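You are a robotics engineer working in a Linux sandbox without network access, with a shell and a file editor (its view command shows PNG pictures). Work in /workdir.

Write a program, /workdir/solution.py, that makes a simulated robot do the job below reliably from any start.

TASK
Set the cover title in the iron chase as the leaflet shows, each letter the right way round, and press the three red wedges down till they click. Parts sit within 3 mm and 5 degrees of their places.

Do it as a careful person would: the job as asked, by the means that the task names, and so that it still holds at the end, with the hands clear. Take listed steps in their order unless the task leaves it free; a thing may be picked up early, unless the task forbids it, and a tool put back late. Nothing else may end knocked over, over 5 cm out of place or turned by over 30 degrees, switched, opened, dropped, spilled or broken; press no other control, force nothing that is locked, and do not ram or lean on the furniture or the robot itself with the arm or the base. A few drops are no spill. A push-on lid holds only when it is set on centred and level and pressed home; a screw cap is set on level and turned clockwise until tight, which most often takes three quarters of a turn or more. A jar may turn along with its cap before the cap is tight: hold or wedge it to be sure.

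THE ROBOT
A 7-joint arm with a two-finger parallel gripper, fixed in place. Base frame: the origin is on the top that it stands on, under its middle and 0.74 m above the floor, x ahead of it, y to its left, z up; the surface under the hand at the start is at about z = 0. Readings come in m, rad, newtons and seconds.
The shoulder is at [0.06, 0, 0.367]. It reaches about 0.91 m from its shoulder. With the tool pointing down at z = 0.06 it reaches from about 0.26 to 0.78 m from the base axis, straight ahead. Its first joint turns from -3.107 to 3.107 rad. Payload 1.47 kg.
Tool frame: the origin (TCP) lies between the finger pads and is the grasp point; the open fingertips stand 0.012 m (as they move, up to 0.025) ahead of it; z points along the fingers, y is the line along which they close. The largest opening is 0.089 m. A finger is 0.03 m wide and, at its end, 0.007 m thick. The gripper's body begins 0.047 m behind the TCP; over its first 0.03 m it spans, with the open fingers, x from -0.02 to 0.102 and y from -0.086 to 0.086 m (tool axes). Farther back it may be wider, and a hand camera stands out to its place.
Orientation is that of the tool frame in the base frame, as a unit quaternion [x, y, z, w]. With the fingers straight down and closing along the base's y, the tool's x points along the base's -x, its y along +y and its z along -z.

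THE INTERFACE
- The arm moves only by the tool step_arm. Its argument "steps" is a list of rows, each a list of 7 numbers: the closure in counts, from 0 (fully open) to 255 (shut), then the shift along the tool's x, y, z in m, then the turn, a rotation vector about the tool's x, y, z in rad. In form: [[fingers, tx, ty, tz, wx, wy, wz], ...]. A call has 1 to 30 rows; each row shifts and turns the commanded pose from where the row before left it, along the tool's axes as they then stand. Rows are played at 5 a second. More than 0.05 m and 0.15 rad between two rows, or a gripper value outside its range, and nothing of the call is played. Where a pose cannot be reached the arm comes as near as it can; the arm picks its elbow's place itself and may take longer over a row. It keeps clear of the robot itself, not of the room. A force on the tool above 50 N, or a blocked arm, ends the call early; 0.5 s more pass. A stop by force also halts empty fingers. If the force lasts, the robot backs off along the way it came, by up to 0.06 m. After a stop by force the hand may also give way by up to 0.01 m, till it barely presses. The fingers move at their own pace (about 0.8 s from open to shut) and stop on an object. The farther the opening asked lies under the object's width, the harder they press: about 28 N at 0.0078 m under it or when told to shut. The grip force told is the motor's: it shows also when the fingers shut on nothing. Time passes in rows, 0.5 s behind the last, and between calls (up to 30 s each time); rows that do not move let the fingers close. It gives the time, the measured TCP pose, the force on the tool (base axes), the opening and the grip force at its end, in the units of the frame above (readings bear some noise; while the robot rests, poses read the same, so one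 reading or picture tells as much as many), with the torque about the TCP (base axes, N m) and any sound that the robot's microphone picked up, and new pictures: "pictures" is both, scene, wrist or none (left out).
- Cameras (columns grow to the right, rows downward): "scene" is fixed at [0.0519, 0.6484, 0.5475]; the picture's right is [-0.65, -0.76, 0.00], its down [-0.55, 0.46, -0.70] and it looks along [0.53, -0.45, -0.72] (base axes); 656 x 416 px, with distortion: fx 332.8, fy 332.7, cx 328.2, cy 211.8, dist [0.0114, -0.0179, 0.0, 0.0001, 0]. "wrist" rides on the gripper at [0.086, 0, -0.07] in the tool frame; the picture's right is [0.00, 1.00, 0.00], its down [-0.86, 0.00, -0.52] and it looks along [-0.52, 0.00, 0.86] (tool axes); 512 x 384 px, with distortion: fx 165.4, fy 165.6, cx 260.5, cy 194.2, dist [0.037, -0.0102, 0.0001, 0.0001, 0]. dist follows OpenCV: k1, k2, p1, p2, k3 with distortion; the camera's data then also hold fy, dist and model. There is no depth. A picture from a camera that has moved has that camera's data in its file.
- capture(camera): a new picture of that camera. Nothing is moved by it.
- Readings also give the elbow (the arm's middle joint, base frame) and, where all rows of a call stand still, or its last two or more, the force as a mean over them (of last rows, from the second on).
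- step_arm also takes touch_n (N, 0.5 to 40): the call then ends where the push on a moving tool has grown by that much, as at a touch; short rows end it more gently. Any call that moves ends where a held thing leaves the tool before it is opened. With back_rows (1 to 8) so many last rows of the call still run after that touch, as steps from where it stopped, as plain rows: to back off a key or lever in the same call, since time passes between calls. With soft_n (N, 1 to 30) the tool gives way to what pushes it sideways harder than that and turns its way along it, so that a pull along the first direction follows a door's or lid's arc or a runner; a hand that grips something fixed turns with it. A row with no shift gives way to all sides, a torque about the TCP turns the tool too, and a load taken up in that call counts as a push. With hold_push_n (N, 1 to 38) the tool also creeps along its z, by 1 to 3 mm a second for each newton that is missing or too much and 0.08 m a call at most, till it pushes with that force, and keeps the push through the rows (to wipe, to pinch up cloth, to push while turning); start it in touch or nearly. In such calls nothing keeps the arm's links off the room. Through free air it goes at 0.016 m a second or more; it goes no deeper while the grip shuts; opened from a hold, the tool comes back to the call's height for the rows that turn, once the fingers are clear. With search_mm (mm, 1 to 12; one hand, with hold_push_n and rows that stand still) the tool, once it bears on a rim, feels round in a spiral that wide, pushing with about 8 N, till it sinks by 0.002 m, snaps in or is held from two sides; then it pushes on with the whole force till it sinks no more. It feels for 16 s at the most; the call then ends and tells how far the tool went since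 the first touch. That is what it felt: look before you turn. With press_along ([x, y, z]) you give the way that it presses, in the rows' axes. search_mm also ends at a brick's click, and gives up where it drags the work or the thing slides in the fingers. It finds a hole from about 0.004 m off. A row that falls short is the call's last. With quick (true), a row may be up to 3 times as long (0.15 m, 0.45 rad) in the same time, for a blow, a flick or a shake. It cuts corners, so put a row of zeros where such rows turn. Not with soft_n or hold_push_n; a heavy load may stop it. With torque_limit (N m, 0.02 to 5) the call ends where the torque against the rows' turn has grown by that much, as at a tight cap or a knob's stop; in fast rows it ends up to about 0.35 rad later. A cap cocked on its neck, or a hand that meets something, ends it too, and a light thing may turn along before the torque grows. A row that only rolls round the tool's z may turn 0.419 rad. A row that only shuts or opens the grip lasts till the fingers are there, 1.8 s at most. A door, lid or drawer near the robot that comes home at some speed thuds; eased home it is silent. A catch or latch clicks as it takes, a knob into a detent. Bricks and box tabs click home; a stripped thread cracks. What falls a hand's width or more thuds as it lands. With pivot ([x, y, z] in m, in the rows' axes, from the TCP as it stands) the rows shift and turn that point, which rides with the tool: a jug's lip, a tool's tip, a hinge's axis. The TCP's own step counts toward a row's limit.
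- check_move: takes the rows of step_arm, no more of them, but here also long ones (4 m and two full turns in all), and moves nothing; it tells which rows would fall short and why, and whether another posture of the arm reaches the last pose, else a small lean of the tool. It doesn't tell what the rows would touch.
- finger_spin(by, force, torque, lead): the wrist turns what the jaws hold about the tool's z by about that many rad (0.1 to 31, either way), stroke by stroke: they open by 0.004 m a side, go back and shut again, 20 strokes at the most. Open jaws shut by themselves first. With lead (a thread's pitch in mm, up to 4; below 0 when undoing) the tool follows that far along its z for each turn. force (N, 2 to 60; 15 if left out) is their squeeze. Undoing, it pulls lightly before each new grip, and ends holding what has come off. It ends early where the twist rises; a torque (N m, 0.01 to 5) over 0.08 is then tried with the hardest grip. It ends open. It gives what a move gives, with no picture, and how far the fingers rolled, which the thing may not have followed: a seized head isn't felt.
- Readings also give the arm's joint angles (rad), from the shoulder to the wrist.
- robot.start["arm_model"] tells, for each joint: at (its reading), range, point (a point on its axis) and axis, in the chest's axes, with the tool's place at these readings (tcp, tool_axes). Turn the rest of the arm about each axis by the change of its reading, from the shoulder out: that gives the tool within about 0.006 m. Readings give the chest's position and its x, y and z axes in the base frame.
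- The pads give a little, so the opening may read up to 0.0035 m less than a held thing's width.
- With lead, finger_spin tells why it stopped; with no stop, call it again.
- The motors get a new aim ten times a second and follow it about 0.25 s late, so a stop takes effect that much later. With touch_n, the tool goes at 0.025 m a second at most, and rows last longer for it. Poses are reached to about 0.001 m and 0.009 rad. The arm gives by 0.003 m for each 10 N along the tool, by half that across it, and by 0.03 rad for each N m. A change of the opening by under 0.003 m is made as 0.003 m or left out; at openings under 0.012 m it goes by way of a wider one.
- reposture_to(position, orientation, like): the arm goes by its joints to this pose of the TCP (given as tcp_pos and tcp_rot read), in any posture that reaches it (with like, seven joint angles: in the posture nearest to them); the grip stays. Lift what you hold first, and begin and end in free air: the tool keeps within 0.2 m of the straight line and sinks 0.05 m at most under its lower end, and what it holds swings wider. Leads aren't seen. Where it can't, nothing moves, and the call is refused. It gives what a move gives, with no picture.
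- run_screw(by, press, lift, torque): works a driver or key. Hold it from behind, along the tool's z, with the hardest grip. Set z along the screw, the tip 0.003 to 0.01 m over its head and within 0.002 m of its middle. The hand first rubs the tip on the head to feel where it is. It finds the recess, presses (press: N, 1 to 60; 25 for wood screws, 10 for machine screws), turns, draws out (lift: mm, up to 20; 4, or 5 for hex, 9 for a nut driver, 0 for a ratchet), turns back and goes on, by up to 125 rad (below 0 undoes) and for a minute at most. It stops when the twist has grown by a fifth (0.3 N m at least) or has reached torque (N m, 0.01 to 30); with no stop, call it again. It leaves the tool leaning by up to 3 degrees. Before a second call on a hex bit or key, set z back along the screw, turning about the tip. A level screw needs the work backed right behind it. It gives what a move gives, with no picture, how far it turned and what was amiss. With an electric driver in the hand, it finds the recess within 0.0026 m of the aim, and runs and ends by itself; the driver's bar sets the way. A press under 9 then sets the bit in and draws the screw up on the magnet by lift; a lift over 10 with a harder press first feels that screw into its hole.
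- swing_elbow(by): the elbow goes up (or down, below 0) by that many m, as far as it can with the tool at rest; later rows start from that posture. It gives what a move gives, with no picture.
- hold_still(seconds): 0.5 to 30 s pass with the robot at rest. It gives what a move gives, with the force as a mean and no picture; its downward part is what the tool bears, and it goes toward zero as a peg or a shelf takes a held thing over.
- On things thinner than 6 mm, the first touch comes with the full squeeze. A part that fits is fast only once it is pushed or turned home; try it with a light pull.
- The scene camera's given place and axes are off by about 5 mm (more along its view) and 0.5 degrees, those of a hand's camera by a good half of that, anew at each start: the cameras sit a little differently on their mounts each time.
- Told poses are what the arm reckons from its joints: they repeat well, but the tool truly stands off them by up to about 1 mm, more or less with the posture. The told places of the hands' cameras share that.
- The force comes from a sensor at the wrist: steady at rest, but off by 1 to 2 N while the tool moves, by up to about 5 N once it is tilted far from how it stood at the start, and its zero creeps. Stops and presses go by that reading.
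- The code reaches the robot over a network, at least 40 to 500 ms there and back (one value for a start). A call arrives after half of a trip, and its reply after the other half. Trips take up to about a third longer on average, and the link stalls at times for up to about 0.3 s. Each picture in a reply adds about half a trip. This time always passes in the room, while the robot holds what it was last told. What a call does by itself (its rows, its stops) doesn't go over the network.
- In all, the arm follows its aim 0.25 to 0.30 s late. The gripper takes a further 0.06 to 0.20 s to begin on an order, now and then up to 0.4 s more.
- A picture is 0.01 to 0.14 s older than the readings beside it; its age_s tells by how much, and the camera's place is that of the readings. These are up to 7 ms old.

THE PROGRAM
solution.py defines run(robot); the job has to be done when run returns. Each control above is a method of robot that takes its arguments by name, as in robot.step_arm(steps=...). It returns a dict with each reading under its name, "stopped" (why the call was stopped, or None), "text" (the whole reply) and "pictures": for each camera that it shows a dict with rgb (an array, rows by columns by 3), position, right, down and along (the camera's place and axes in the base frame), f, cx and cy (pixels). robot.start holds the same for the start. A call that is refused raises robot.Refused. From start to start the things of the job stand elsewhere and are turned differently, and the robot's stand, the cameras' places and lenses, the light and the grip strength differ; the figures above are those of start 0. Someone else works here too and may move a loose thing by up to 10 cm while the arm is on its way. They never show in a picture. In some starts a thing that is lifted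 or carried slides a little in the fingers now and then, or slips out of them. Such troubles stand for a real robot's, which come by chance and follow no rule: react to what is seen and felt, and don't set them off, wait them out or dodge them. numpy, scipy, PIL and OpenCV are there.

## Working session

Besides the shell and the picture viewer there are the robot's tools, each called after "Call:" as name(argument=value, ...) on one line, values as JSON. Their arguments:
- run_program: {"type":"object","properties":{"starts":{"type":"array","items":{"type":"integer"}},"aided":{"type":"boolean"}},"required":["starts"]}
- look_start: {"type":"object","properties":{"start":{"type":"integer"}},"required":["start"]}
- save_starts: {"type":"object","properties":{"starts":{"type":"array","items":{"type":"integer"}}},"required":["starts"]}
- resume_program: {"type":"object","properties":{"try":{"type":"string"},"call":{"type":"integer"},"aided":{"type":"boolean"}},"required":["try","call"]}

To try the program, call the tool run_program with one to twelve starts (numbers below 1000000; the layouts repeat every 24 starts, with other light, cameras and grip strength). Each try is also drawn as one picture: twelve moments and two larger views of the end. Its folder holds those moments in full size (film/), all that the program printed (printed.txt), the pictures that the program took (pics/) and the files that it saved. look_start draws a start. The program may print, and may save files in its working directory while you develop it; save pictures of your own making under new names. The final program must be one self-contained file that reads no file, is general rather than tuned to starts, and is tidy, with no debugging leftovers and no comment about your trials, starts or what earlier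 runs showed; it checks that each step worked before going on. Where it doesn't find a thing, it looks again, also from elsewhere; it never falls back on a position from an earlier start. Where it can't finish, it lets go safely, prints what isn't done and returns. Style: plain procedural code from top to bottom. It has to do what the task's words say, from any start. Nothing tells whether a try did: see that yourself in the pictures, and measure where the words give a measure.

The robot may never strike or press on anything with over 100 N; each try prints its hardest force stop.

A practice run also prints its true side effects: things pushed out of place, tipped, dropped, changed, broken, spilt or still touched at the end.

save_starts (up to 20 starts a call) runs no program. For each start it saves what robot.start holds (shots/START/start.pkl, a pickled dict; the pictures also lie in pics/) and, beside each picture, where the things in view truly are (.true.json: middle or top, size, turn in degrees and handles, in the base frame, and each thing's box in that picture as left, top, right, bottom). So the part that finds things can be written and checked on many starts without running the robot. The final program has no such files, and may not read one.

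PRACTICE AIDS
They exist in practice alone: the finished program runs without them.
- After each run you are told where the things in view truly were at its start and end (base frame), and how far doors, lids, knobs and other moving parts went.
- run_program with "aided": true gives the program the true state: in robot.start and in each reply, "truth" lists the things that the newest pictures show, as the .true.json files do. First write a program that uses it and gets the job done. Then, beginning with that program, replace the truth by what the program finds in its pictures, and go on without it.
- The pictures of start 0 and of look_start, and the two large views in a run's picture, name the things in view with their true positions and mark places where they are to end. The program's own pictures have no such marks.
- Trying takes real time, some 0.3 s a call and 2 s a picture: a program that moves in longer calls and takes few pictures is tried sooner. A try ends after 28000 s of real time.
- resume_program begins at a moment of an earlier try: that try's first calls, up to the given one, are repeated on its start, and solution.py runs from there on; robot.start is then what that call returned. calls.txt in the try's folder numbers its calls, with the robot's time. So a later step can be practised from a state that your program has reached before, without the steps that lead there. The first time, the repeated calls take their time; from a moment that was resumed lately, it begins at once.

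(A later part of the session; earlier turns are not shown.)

View /workdir/tmp/m0.png

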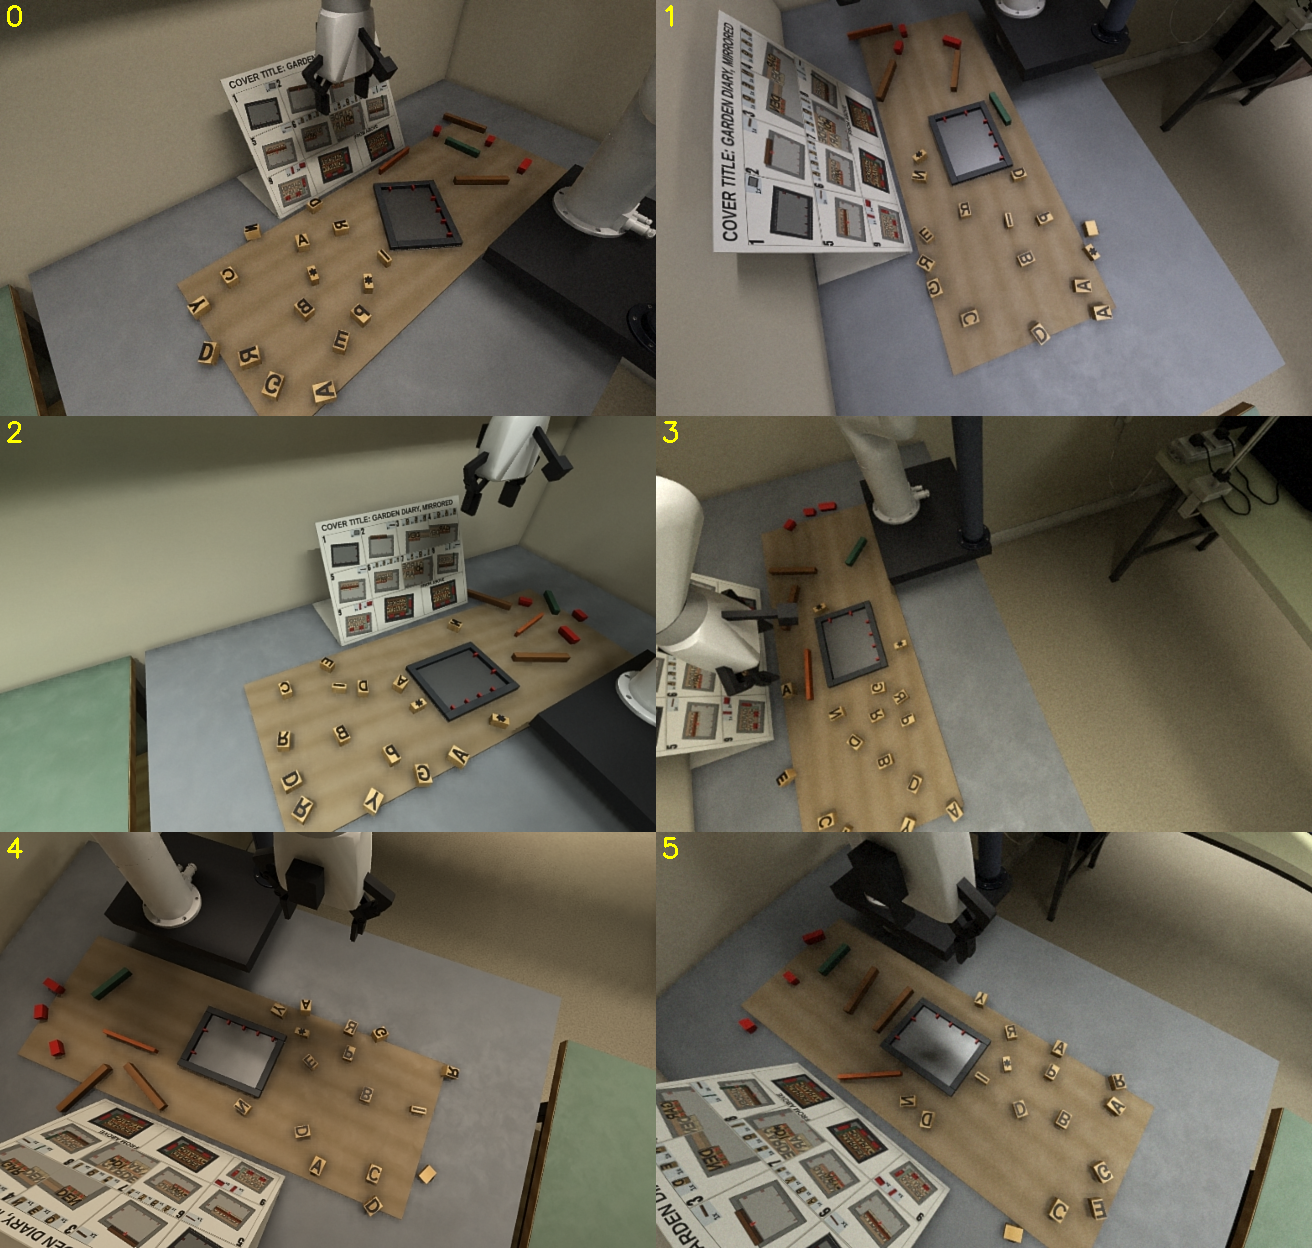

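View /workdir/tmp/m1.png

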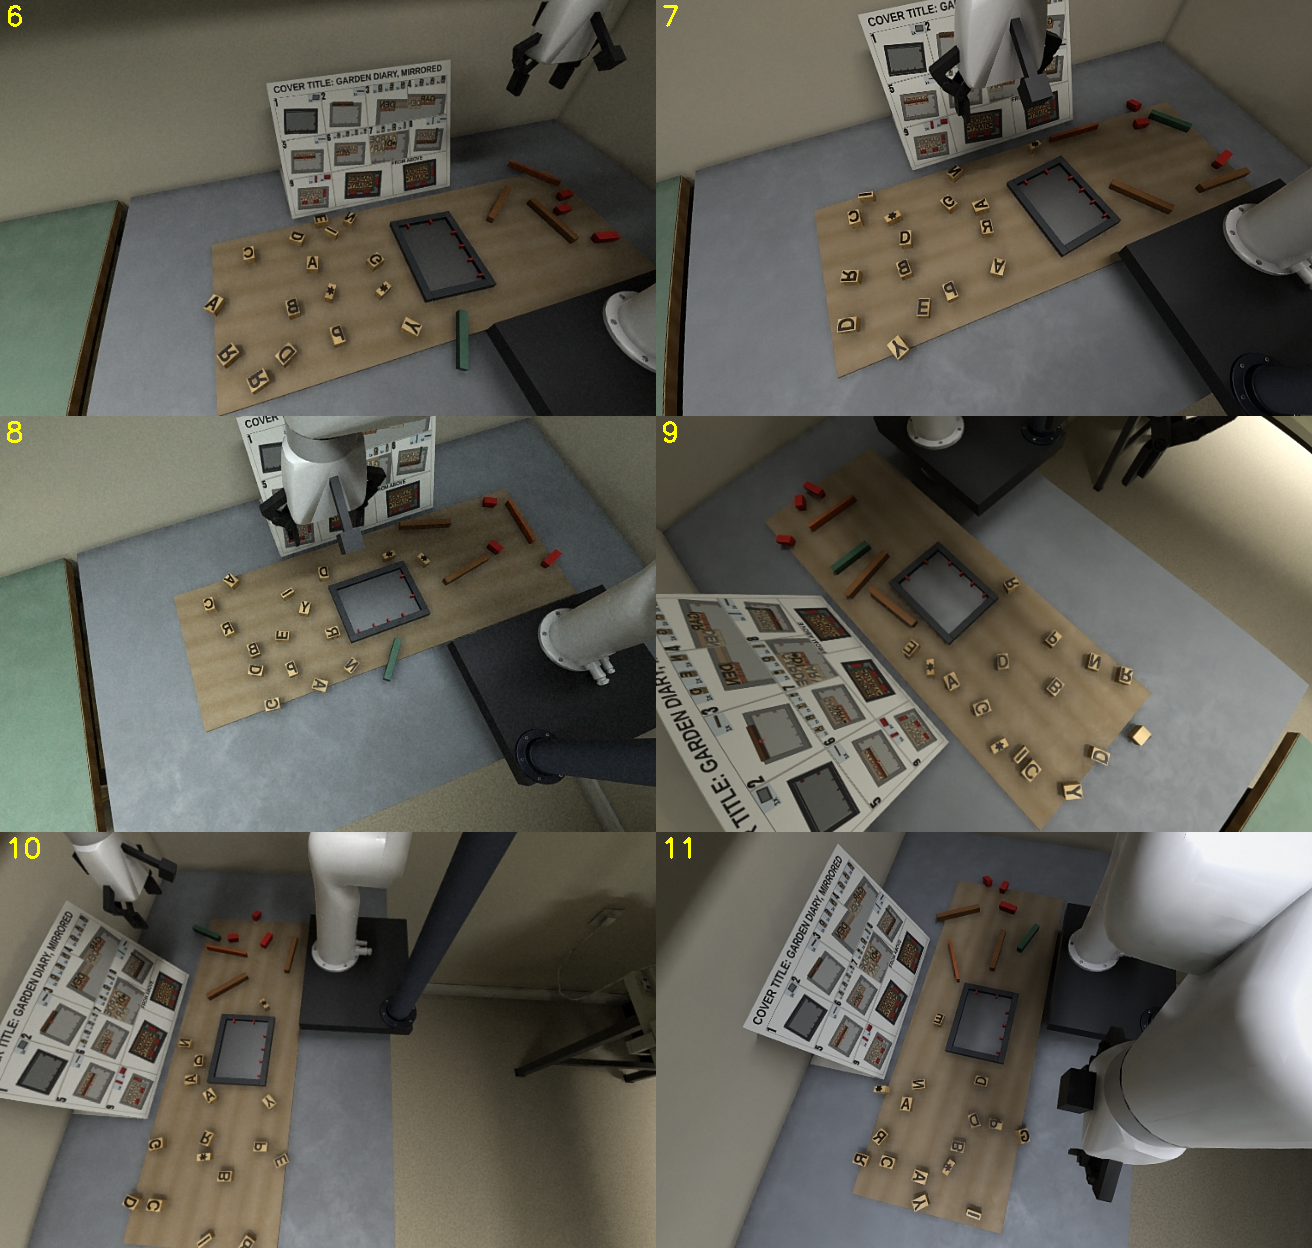

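View /workdir/tmp/m2.png

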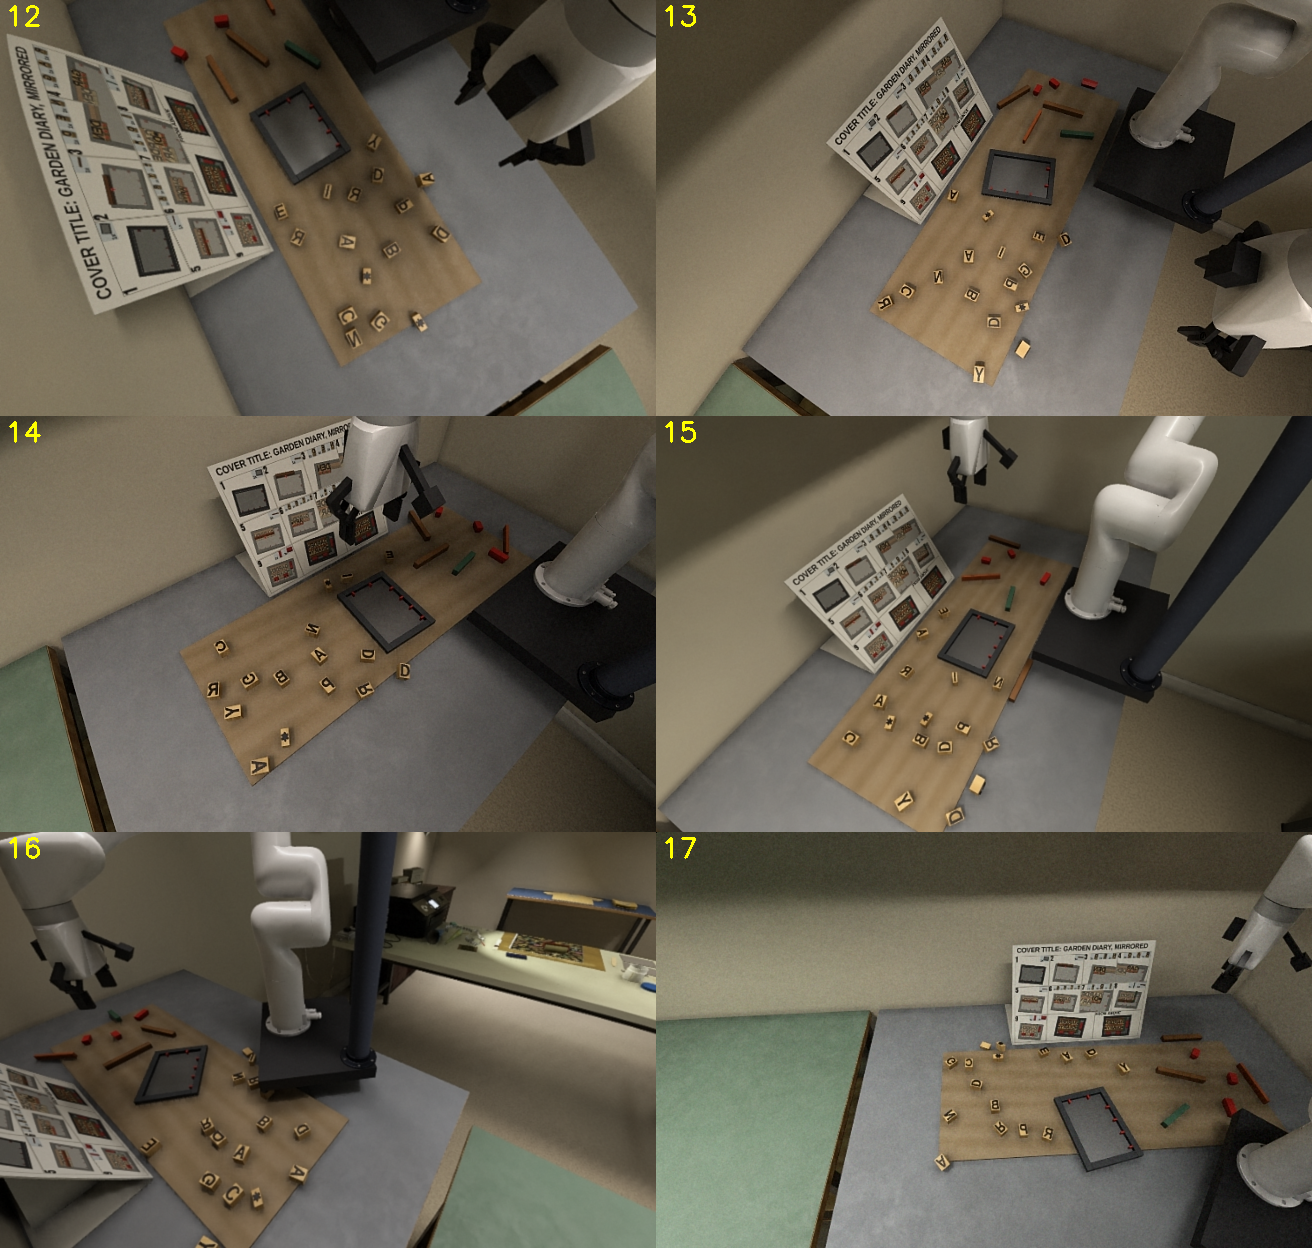

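View /workdir/tmp/m3.png

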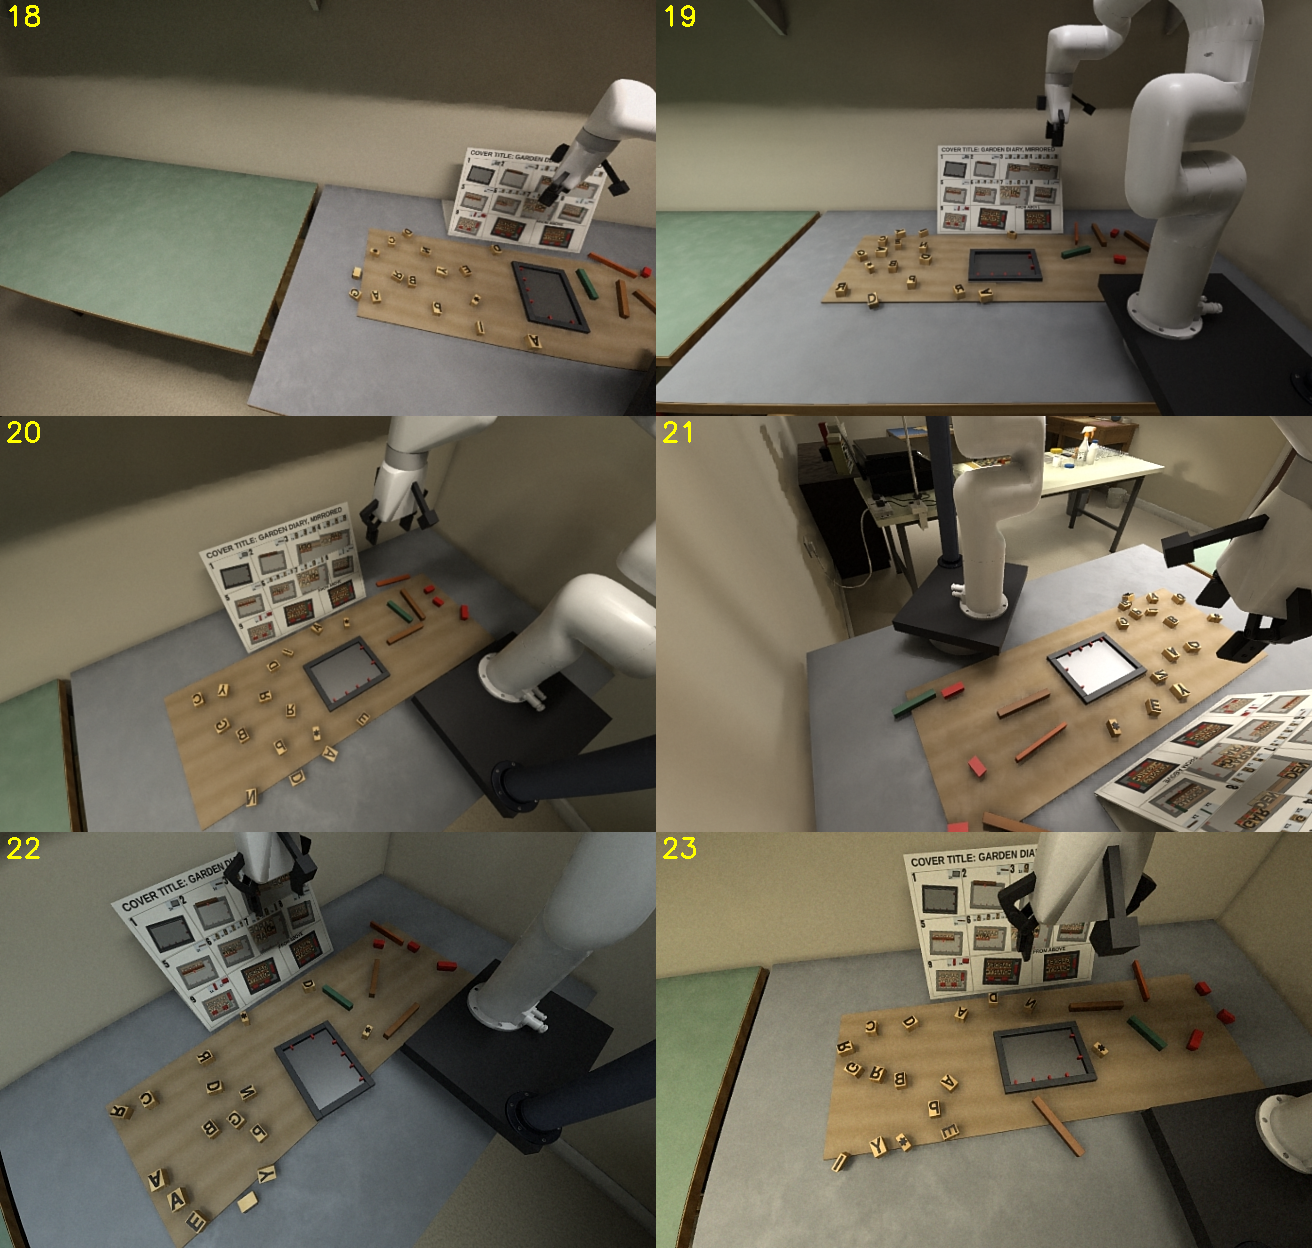

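```bash
cd /workdir; cat > dev/geo.py <<'E'
import numpy as np,cv2,pickle,json
def ray(p,uv):
    K=np.array([[p['f'],0,p['cx']],[0,p['fy'],p['cy']],[0,0,1.]])
    n=cv2.undistortPoints(np.array(uv,float).reshape(-1,1,2),K,np.array(p['dist'],float)).reshape(-1,2)
    R=np.array([p['right'],p['down'],p['along']]).T
    return np.c_[n,np.ones(len(n))]@R.T
def onz(p,uv,z):
    d=ray(p,uv);c=np.array(p['position'])
    return c+d*((z-c[2])/d[:,2:3])
def tri(ps,uvs):
    A=np.zeros((3,3));b=np.zeros(3)
    for p,uv in zip(ps,uvs):
        d=ray(p,uv)[0];d/=np.linalg.norm(d);M=np.eye(3)-np.outer(d,d);A+=M;b+=M@np.array(p['position'])
    return np.linalg.solve(A,b)
def proj(p,X):
    R=np.array([p['right'],p['down'],p['along']])
    q=(np.array(X,float)-np.array(p['position']))@R.T
    x=q[...,0]/q[...,2];y=q[...,1]/q[...,2];r=x*x+y*y
    k=p['dist'];s=1+k[0]*r+k[1]*r*r+k[4]*r**3
    return np.stack([p['f']*(x*s+2*k[2]*x*y+k[3]*(r+2*x*x))+p['cx'],p['fy']*(y*s+k[2]*(r+2*y*y)+2*k[3]*x*y)+p['cy']],-1)
E
python3 - <<'E'
import sys;sys.path.insert(0,'dev')
from geo import *
d=pickle.load(open('shots/1/start.pkl','rb'))['pictures']
s,w=d['scene'],d['wrist']
print(tri([s,w],[(63,11),(213,330)]),tri([s,w],[(57,251),(503,332)]),tri([s,w],[(256,253),(398,165)]),onz(w,[(231,167),(398,165)],0))
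for i in range(24):
    d=pickle.load(open(f'shots/{i}/start.pkl','rb'))
    w=d['pictures']['wrist'];print(i,d['tcp_rot'],w['f'],w['cx'],w['cy'],w['dist'],d['joint angles'])
E
```

```text
[0.65840371 0.07678509 0.26486292] [0.65360171 0.50184937 0.26873781] [ 0.51084518  0.49490268 -0.0262947 ] [[0.49852732 0.08099074 0.        ]
 [0.49643842 0.47209102 0.        ]]
0 [0.002, 1.0, 0.0, 0.0] 165.4 260.5 194.2 [ 0.037  -0.0102  0.0001  0.0001  0.    ] [0.084, 0.154, 0.463, 2.124, -0.087, 0.881, -2.543]
1 [0.002, 1.0, 0.001, 0.0] 165.4 260.5 194.2 [ 0.037  -0.0102  0.0001  0.0001  0.    ] [1.297, -0.295, -0.859, 2.309, -0.257, 1.044, -2.546]
2 [0.001, 1.0, 0.0, 0.0] 165.4 260.5 194.2 [ 0.037  -0.0102  0.0001  0.0001  0.    ] [1.653, -0.649, -1.091, 2.229, -0.59, 1.3, -2.304]
3 [0.001, 1.0, 0.0, 0.0] 165.4 260.5 194.2 [ 0.037  -0.0102  0.0001  0.0001  0.    ] [0.834, 0.122, 0.101, 2.121, -0.016, 0.899, -2.197]
4 [0.0, 1.0, 0.0, 0.0] 165.4 260.5 194.2 [ 0.037  -0.0102  0.0001  0.0001  0.    ] [1.274, -0.241, 0.106, 2.285, 0.028, 1.096, -1.777]
5 [0.001, 1.0, 0.0, 0.0] 165.4 260.5 194.2 [ 0.037  -0.0102  0.0001  0.0001  0.    ] [0.927, -0.358, 0.122, 2.501, 0.051, 0.995, -2.126]
6 [0.001, 1.0, 0.0, 0.0] 165.4 260.5 194.2 [ 0.037  -0.0102  0.0001  0.0001  0.    ] [1.304, -0.592, -1.218, 2.309, -0.614, 1.141, -2.704]
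7 [0.0, 1.0, 0.0, 0.0] 165.4 260.5 194.2 [ 0.037  -0.0102  0.0001  0.0001  0.    ] [0.752, 0.065, 0.11, 2.178, -0.009, 0.899, -2.274]
8 [0.002, 1.0, 0.0, -0.001] 165.4 260.5 194.2 [ 0.037  -0.0102  0.0001  0.0001  0.    ] [0.864, 0.096, 0.101, 2.011, -0.01, 1.037, -2.168]
9 [0.0, 1.0, -0.001, 0.0] 165.4 260.5 194.2 [ 0.037  -0.0102  0.0001  0.0001  0.    ] [1.227, -0.215, 0.119, 2.213, 0.028, 1.143, -1.81]
10 [0.0, 1.0, 0.0, 0.0] 165.4 260.5 194.2 [ 0.037  -0.0102  0.0001  0.0001  0.    ] [1.478, -0.553, -1.262, 2.34, -0.607, 1.073, -2.557]
11 [-0.001, 1.0, 0.0, 0.0] 165.4 260.5 194.2 [ 0.037  -0.0102  0.0001  0.0001  0.    ] [1.342, -0.126, 0.11, 2.147, 0.014, 1.119, -1.696]
12 [0.0, 1.0, 0.0, 0.0] 165.4 260.5 194.2 [ 0.037  -0.0102  0.0001  0.0001  0.    ] [1.278, 0.068, 0.11, 2.197, -0.01, 0.876, -1.749]
13 [0.001, 1.0, 0.001, 0.0] 165.4 260.5 194.2 [ 0.037  -0.0102  0.0001  0.0001  0.    ] [1.621, 0.058, 0.084, 1.936, -0.005, 1.147, -1.435]
14 [0.0, 1.0, 0.0, 0.0] 165.4 260.5 194.2 [ 0.037  -0.0102  0.0001  0.0001  0.    ] [0.853, -0.005, 0.096, 2.232, 0.0, 0.915, -2.192]
15 [0.0, 1.0, -0.001, 0.001] 165.4 260.5 194.2 [ 0.037  -0.0102  0.0001  0.0001  0.    ] [1.328, -0.93, -0.922, 2.356, -0.7, 1.492, -2.414]
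16 [0.0, 1.0, 0.0, 0.0] 165.4 260.5 194.2 [ 0.037  -0.0102  0.0001  0.0001  0.    ] [1.513, -0.553, -1.285, 2.349, -0.618, 1.056, -2.531]
17 [0.0, 1.0, -0.002, 0.0] 165.4 260.5 194.2 [ 0.037  -0.0102  0.0001  0.0001  0.    ] [-0.913, -0.267, 0.096, 2.388, 0.028, 1.018, 2.307]
18 [-0.001, 1.0, -0.001, 0.001] 165.4 260.5 194.2 [ 0.037  -0.0102  0.0001  0.0001  0.    ] [1.04, 0.82, -1.578, 2.061, 0.881, 1.246, 2.232]
19 [0.0, 1.0, 0.0, 0.0] 165.4 260.5 194.2 [ 0.037  -0.0102  0.0001  0.0001  0.    ] [-1.281, 0.12, -0.031, 1.906, 0.003, 1.115, 1.827]
20 [0.0, 1.0, 0.0, 0.0] 165.4 260.5 194.2 [ 0.037  -0.0102  0.0001  0.0001  0.    ] [1.593, -0.667, -1.119, 2.297, -0.627, 1.246, -2.337]
21 [0.0, 1.0, 0.0, 0.0] 165.4 260.5 194.2 [ 0.037  -0.0102  0.0001  0.0001  0.    ] [-0.749, -0.171, 0.255, 2.232, 0.049, 1.075, 2.62]
22 [-0.001, 1.0, -0.001, 0.0] 165.4 260.5 194.2 [ 0.037  -0.0102  0.0001  0.0001  0.    ] [0.091, 0.14, 0.442, 2.117, -0.079, 0.901, -2.567]
23 [0.001, 1.0, 0.0, 0.0] 165.4 260.5 194.2 [ 0.037  -0.0102  0.0001  0.0001  0.    ] [0.834, -0.051, 0.12, 2.166, 0.007, 1.026, -2.19]
```

```bash
cd /workdir; cat > dev/explore_lib.py <<'E'
import numpy as np, pickle
from scipy.spatial.transform import Rotation as Rot
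def pose(r): return np.array(r['tcp_pos']),Rot.from_quat(r['tcp_rot']).as_matrix()
def rows_to(p0,R0,p1,R1,g,step=0.045,turn=0.14):
    w=Rot.from_matrix(R0.T@R1).as_rotvec()
    n=int(max(1,np.ceil(np.linalg.norm(p1-p0)/step),np.ceil(np.linalg.norm(w)/turn)))
    out=[];R=R0
    for i in range(n):
        out.append([g,*(R.T@(p1-p0)/n),*(w/n)]);R=R@Rot.from_rotvec(w/n).as_matrix()
    return [[float(x) for x in r] for r in out]
def go(robot,S,p,R,g=0,pictures='none',**kw):
    p0,R0=pose(S['r'])
    rows=rows_to(p0,R0,np.array(p,float),R,g)+[[g,0,0,0,0,0,0]]
    while rows:
        S['r']=robot.step_arm(steps=rows[:30],pictures=pictures if len(rows)<=30 else 'none',**kw);rows=rows[30:]
    r=S['r'];print(r['time_s'],r['tcp_pos'],np.round(np.array(r['tcp_pos'])-p,4),r['stopped'])
    return r
def down(yaw): return Rot.from_euler('z',yaw).as_matrix()@np.diag([-1.,1,-1])
E
cat dev/explore_lib.py > solution.py; cat >> solution.py <<'E'
def run(robot):
    S={'r':robot.start};L=[]
    n=np.array([-0.866,0,0.5]);u=np.array([0.5,0,0.866])
    R=Rot.from_euler('y',-np.radians(50)).as_matrix()@down(0)
    go(robot,S,[0.40,0.29,0.28],R)
    r=go(robot,S,np.array([0.5,0.29,0])+u*0.2+n*0.13,R,pictures='wrist');L.append(r)
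    for v,ys in ((0.30,(0.43,0.34,0.25,0.16)),(0.22,(0.16,0.25,0.34,0.43)),(0.13,(0.43,0.34,0.25,0.16))):
        for y in ys:
            r=go(robot,S,np.array([0.5,y,0])+u*v+n*0.035,R,pictures='wrist');L.append(r)
    print(r['text'])
    go(robot,S,[0.35,0.29,0.2],R)
    r=go(robot,S,[0.36,0.29,0.08],down(0),pictures='both');L.append(r)
    r=go(robot,S,[0.33,0.29,0.05],down(0),pictures='wrist');L.append(r)
    pickle.dump(L,open('L.pkl','wb'))
E
```

```text
(no output)
```

Call:
run_program(starts=[8], aided=true)

```text
start 8: the program ran to its end; ended at 32 s after 17 calls; force stops 0; side effects: none; picture: runs/004_start8/film.png
truly, at the start (base frame, m): iron chase middle [0.3, 0.29, 0.014], turned -90.0 degrees; letter n block middle [0.176, 0.407, 0.018], turned -150.0 degrees; letter e block middle [0.293, 0.526, 0.018], turned 157.0 degrees; letter d block middle [0.409, 0.386, 0.018], turned -102.0 degrees; letter r block middle [0.352, 0.636, 0.018], turned -82.0 degrees; letter a block middle [0.467, 0.598, 0.018], turned 120.0 degrees; letter g block middle [0.158, 0.591, 0.018], turned 173.0 degrees; flower block middle [0.398, 0.221, 0.018], turned -176.0 degrees; letter y block middle [0.339, 0.457, 0.018], turned -121.0 degrees; letter r block middle [0.261, 0.419, 0.018], turned 177.0 degrees; letter a block middle [0.161, 0.485, 0.018], turned 144.0 degrees; letter i block middle [0.388, 0.483, 0.018], turned 14.0 degrees; letter d block middle [0.239, 0.603, 0.018], turned -28.0 degrees; flower block middle [0.358, 0.148, 0.018], turned 108.0 degrees; long bar middle [0.452, 0.097, 0.015], turned 73.0 degrees; long bar middle [0.3, 0.061, 0.015], turned 101.0 degrees
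truly, at the end (base frame, m): iron chase middle [0.3, 0.29, 0.014], turned -90.0 degrees; letter n block middle [0.176, 0.407, 0.018], turned -150.0 degrees; letter e block middle [0.293, 0.526, 0.018], turned 157.0 degrees; letter d block middle [0.409, 0.386, 0.018], turned -102.0 degrees; letter r block middle [0.352, 0.636, 0.018], turned -82.0 degrees; letter a block middle [0.467, 0.598, 0.018], turned 120.0 degrees; letter g block middle [0.158, 0.591, 0.018], turned 173.0 degrees; flower block middle [0.398, 0.221, 0.018], turned -176.0 degrees; letter y block middle [0.339, 0.457, 0.018], turned -121.0 degrees; letter r block middle [0.261, 0.419, 0.018], turned 177.0 degrees; letter a block middle [0.161, 0.485, 0.018], turned 144.0 degrees; letter i block middle [0.388, 0.483, 0.018], turned 14.0 degrees; letter d block middle [0.239, 0.603, 0.018], turned -28.0 degrees; flower block middle [0.358, 0.148, 0.018], turned 108.0 degrees; long bar middle [0.452, 0.097, 0.015], turned 73.0 degrees; long bar middle [0.3, 0.061, 0.015], turned 101.0 degrees
2.3 [0.4004, 0.2904, 0.2799] [ 0.0004  0.0004 -0.0001] None
4.0 [0.4872, 0.2895, 0.2382] [-0.0002 -0.0005 -0.    ] None
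6.1 [0.6199, 0.4307, 0.2772] [ 0.0002  0.0007 -0.0001] None
7.9 [0.6199, 0.3399, 0.2772] [ 0.0002 -0.0001 -0.0001] None
9.5 [0.6192, 0.25, 0.2776] [-0.0005  0.      0.0003] None
11.3 [0.6191, 0.1604, 0.2774] [-0.0006  0.0004  0.0001] None
12.9 [0.5792, 0.1606, 0.2077] [-0.0005  0.0006 -0.0003] None
14.4 [0.5802, 0.2496, 0.2083] [ 0.0005 -0.0004  0.0003] None
16.2 [0.5798, 0.3397, 0.208] [ 0.0001 -0.0003 -0.    ] None
18.2 [0.5795, 0.4305, 0.2083] [-0.0002  0.0005  0.0003] None
19.9 [0.5349, 0.429, 0.1298] [ 0.0002 -0.001  -0.0003] None
21.5 [0.5346, 0.3407, 0.1302] [-0.0001  0.0007  0.0001] None
23.3 [0.5346, 0.2495, 0.1305] [-0.0001 -0.0005  0.0004] None
24.9 [0.5343, 0.16, 0.1304] [-0.0004  0.      0.0003] None
time_s: 24.9
tcp_pos: [0.5343, 0.16, 0.1304]
tcp_rot: [0.0, 0.906, -0.002, 0.423]
contact_force: [0.6, 0.2, 0.9]
wrist_torque: [0.0, 0.19, -0.01]
opening: 0.0888
grip_force: 0.1
joint angles: [0.356, 0.342, 0.033, 2.381, -2.484, 0.511, -0.346]
elbow: [0.1978, 0.0531, 0.6251]
joints allow a turn about the tool's z of: [4.887, -3.84]
chest position: [0.0002, 0.0, 0.367]
chest axes: [[1.0, -0.0001, 0.0], [0.0001, 1.0, 0.0], [0.0, 0.0, 1.0]]
27.4 [0.3497, 0.2912, 0.1997] [-0.0003  0.0012 -0.0003] None
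29.9 [0.3608, 0.2901, 0.0795] [ 0.0008  0.0001 -0.0005] None
31.4 [0.3299, 0.2892, 0.0503] [-0.0001 -0.0008  0.0003] None
```

```bash
cd /workdir; ls -R runs/004_start8 | head -80; cat runs/004_start8/calls.txt | head -5
```

```text
runs/004_start8:
L.pkl
calls.txt
film
film.png
pics
printed.txt
solution.py

runs/004_start8/film:
00_0s.png
01_6s.png
02_6s.png
03_11s.png
04_11s.png
05_18s.png
06_18s.png
07_23s.png
08_23s.png
09_30s.png
10_30s.png
11_32s.png

runs/004_start8/pics:
000_scene.json
000_scene.png
000_wrist.json
000_wrist.png
002_wrist.json
002_wrist.png
003_wrist.json
003_wrist.png
005_wrist.json
005_wrist.png
006_wrist.json
006_wrist.png
007_wrist.json
007_wrist.png
009_wrist.json
009_wrist.png
010_wrist.json
010_wrist.png
011_wrist.json
011_wrist.png
012_wrist.json
012_wrist.png
014_wrist.json
014_wrist.png
015_wrist.json
015_wrist.png
016_wrist.json
016_wrist.png
018_wrist.json
018_wrist.png
020_scene.json
020_scene.png
020_wrist.json
020_wrist.png
021_wrist.json
021_wrist.png
1 2.3 s step_arm
2 4.0 s step_arm
3 6.1 s step_arm
4 7.9 s step_arm
5 9.5 s step_arm
```

View /workdir/runs/004_start8/film.png

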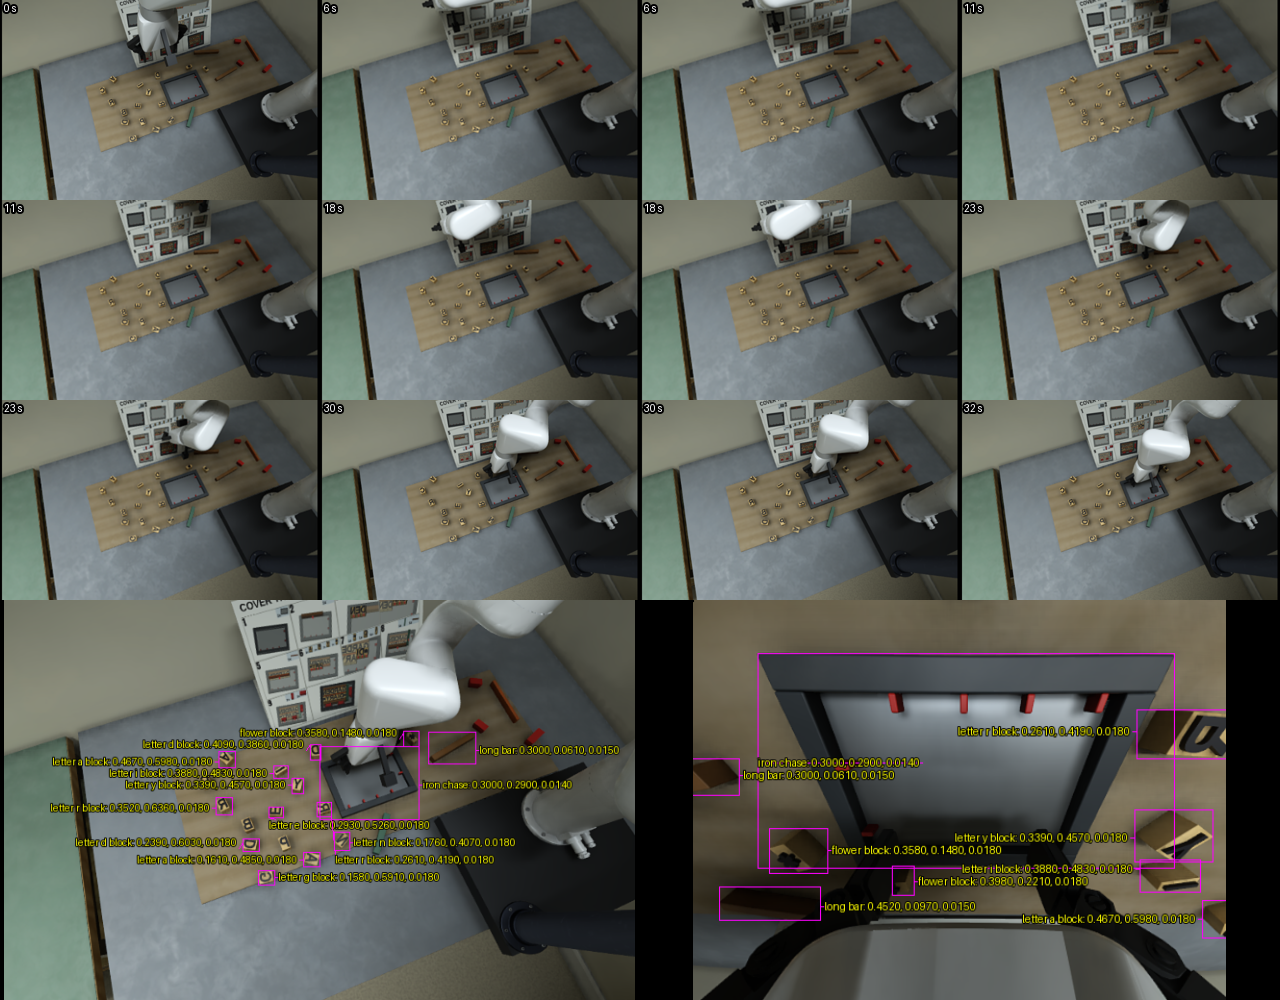

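```bash
cd /workdir; cat > dev/leaf.py <<'E'
import sys;sys.path.insert(0,'dev')
from geo import *
L=pickle.load(open('runs/004_start8/L.pkl','rb'))
P=[r['pictures']['wrist'] for r in L]
ims=[cv2.rotate(p['rgb'][:,:,::-1],cv2.ROTATE_180) for p in P[1:13]]
cv2.imwrite('tmp/a.png',np.vstack([np.hstack(ims[i:i+3]) for i in (0,3,6,9)]))
cv2.imwrite('tmp/b.png',cv2.resize(cv2.rotate(P[0]['rgb'][:,:,::-1],cv2.ROTATE_180),None,fx=2.5,fy=2.5,interpolation=cv2.INTER_CUBIC))
E
python3 dev/leaf.py
```

```text
(no output)
```

View /workdir/tmp/a.png

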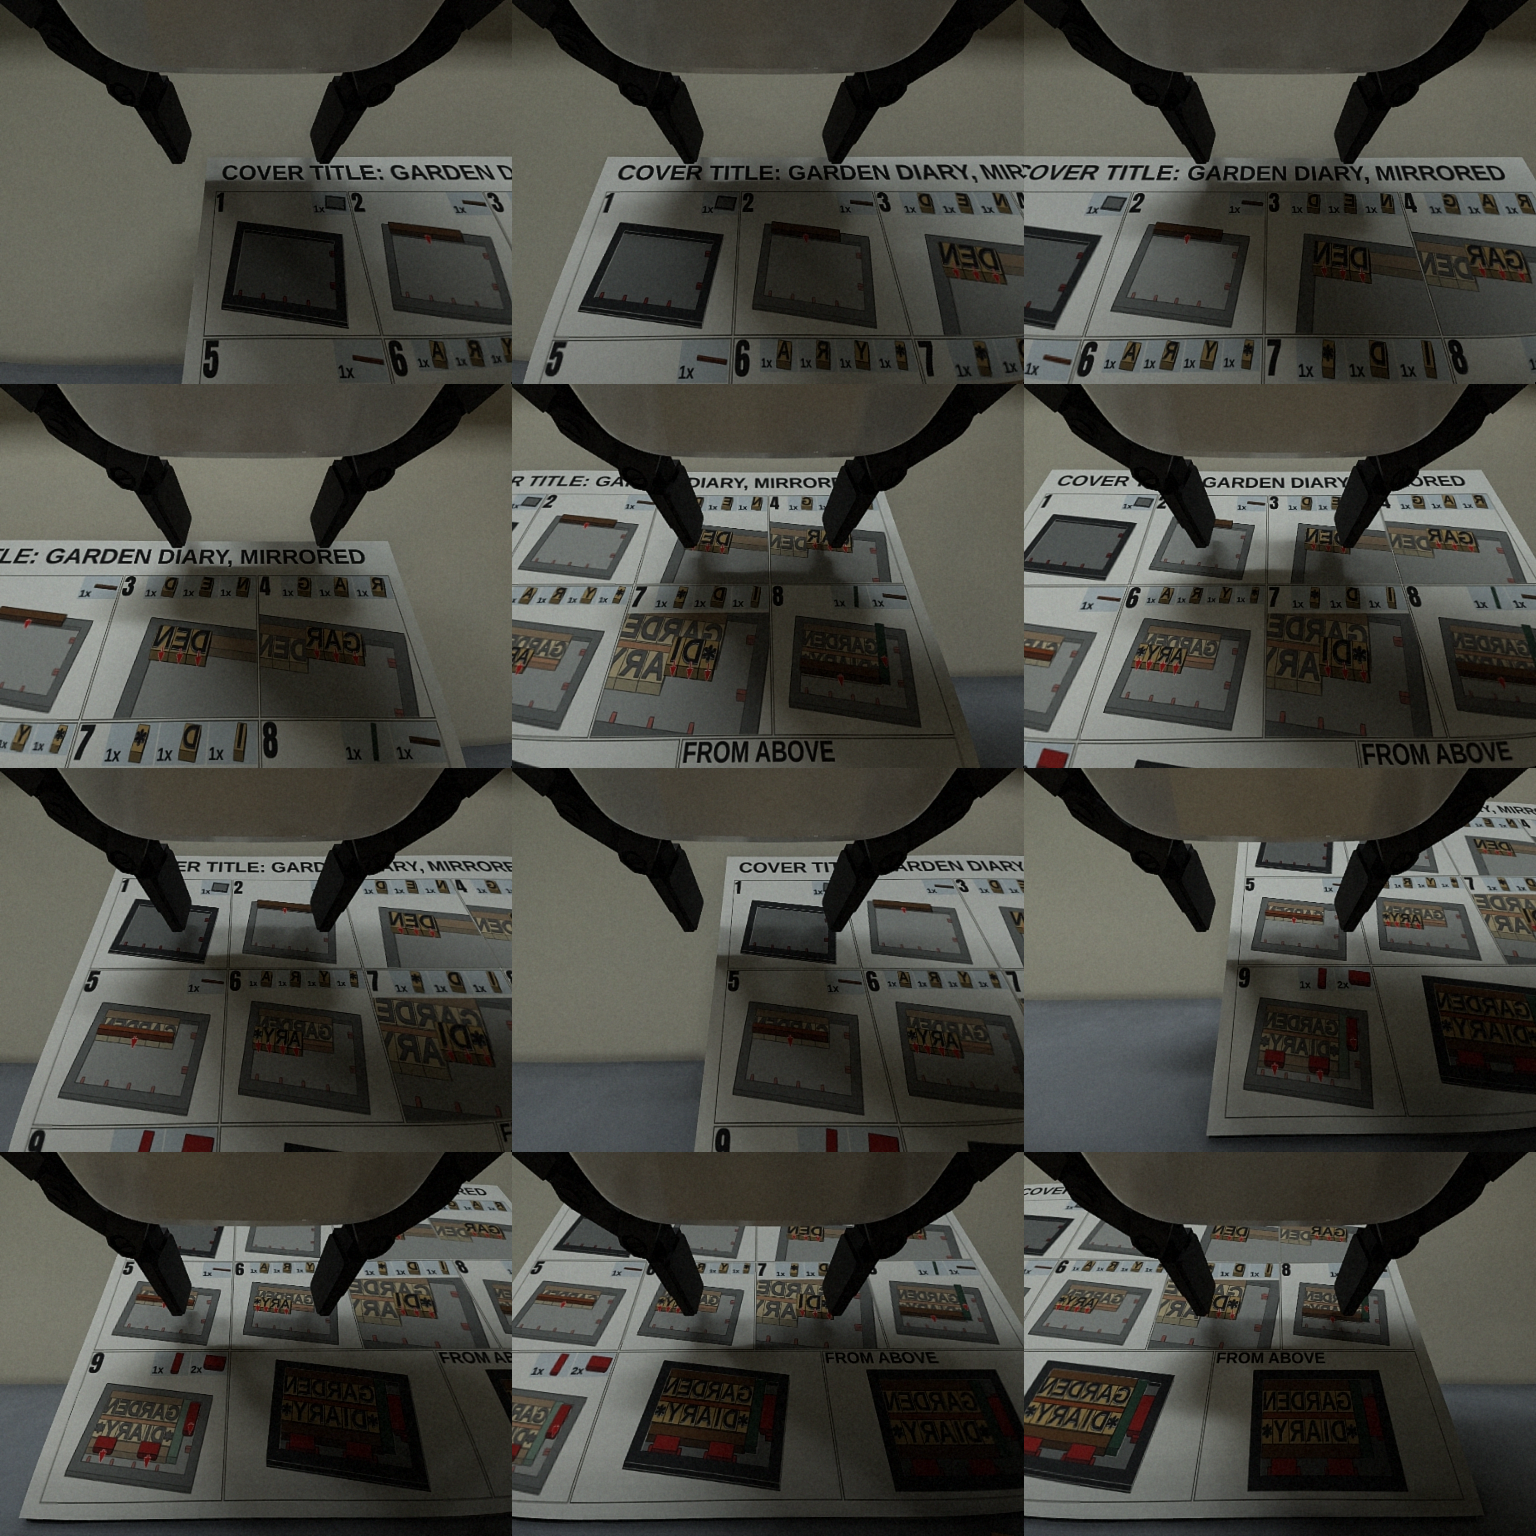

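```bash
cd /workdir; cat > dev/leaf2.py <<'E'
import sys;sys.path.insert(0,'dev')
from geo import *
L=pickle.load(open('runs/004_start8/L.pkl','rb'))
P=[r['pictures']['wrist'] for r in L]
def rect(p,y0,y1,v0,v1,res=0.0002):
    ys=np.arange(y0,y1,-res);vs=np.arange(v1,v0,-res)
    Y,V=np.meshgrid(ys,vs)
    X=np.stack([0.5+0.5*V,Y,0.866*V],-1)
    uv=proj(p,X).astype(np.float32)
    im=cv2.remap(p['rgb'][:,:,::-1].astype(np.float32),uv[...,0],uv[...,1],cv2.INTER_CUBIC)
    im=np.clip(im/np.percentile(im,97),0,1)**0.6*255
    return im.astype(np.uint8)
a=rect(P[11],0.36,0.2,0.0,0.11);b=rect(P[12],0.24,0.08,0,0.11)
c=rect(P[9],0.50,0.34,0,0.11);d=rect(P[5],0.24,0.08,0.09,0.20)
h=min(x.shape[0] for x in (a,b,c,d));w=min(x.shape[1] for x in (a,b,c,d))
a,b,c,d=[x[:h,:w] for x in (a,b,c,d)]
cv2.imwrite('tmp/a.png',np.vstack([np.hstack([a,b]),np.hstack([c,d])]))
E
python3 dev/leaf2.py
```

```text
(no output)
```

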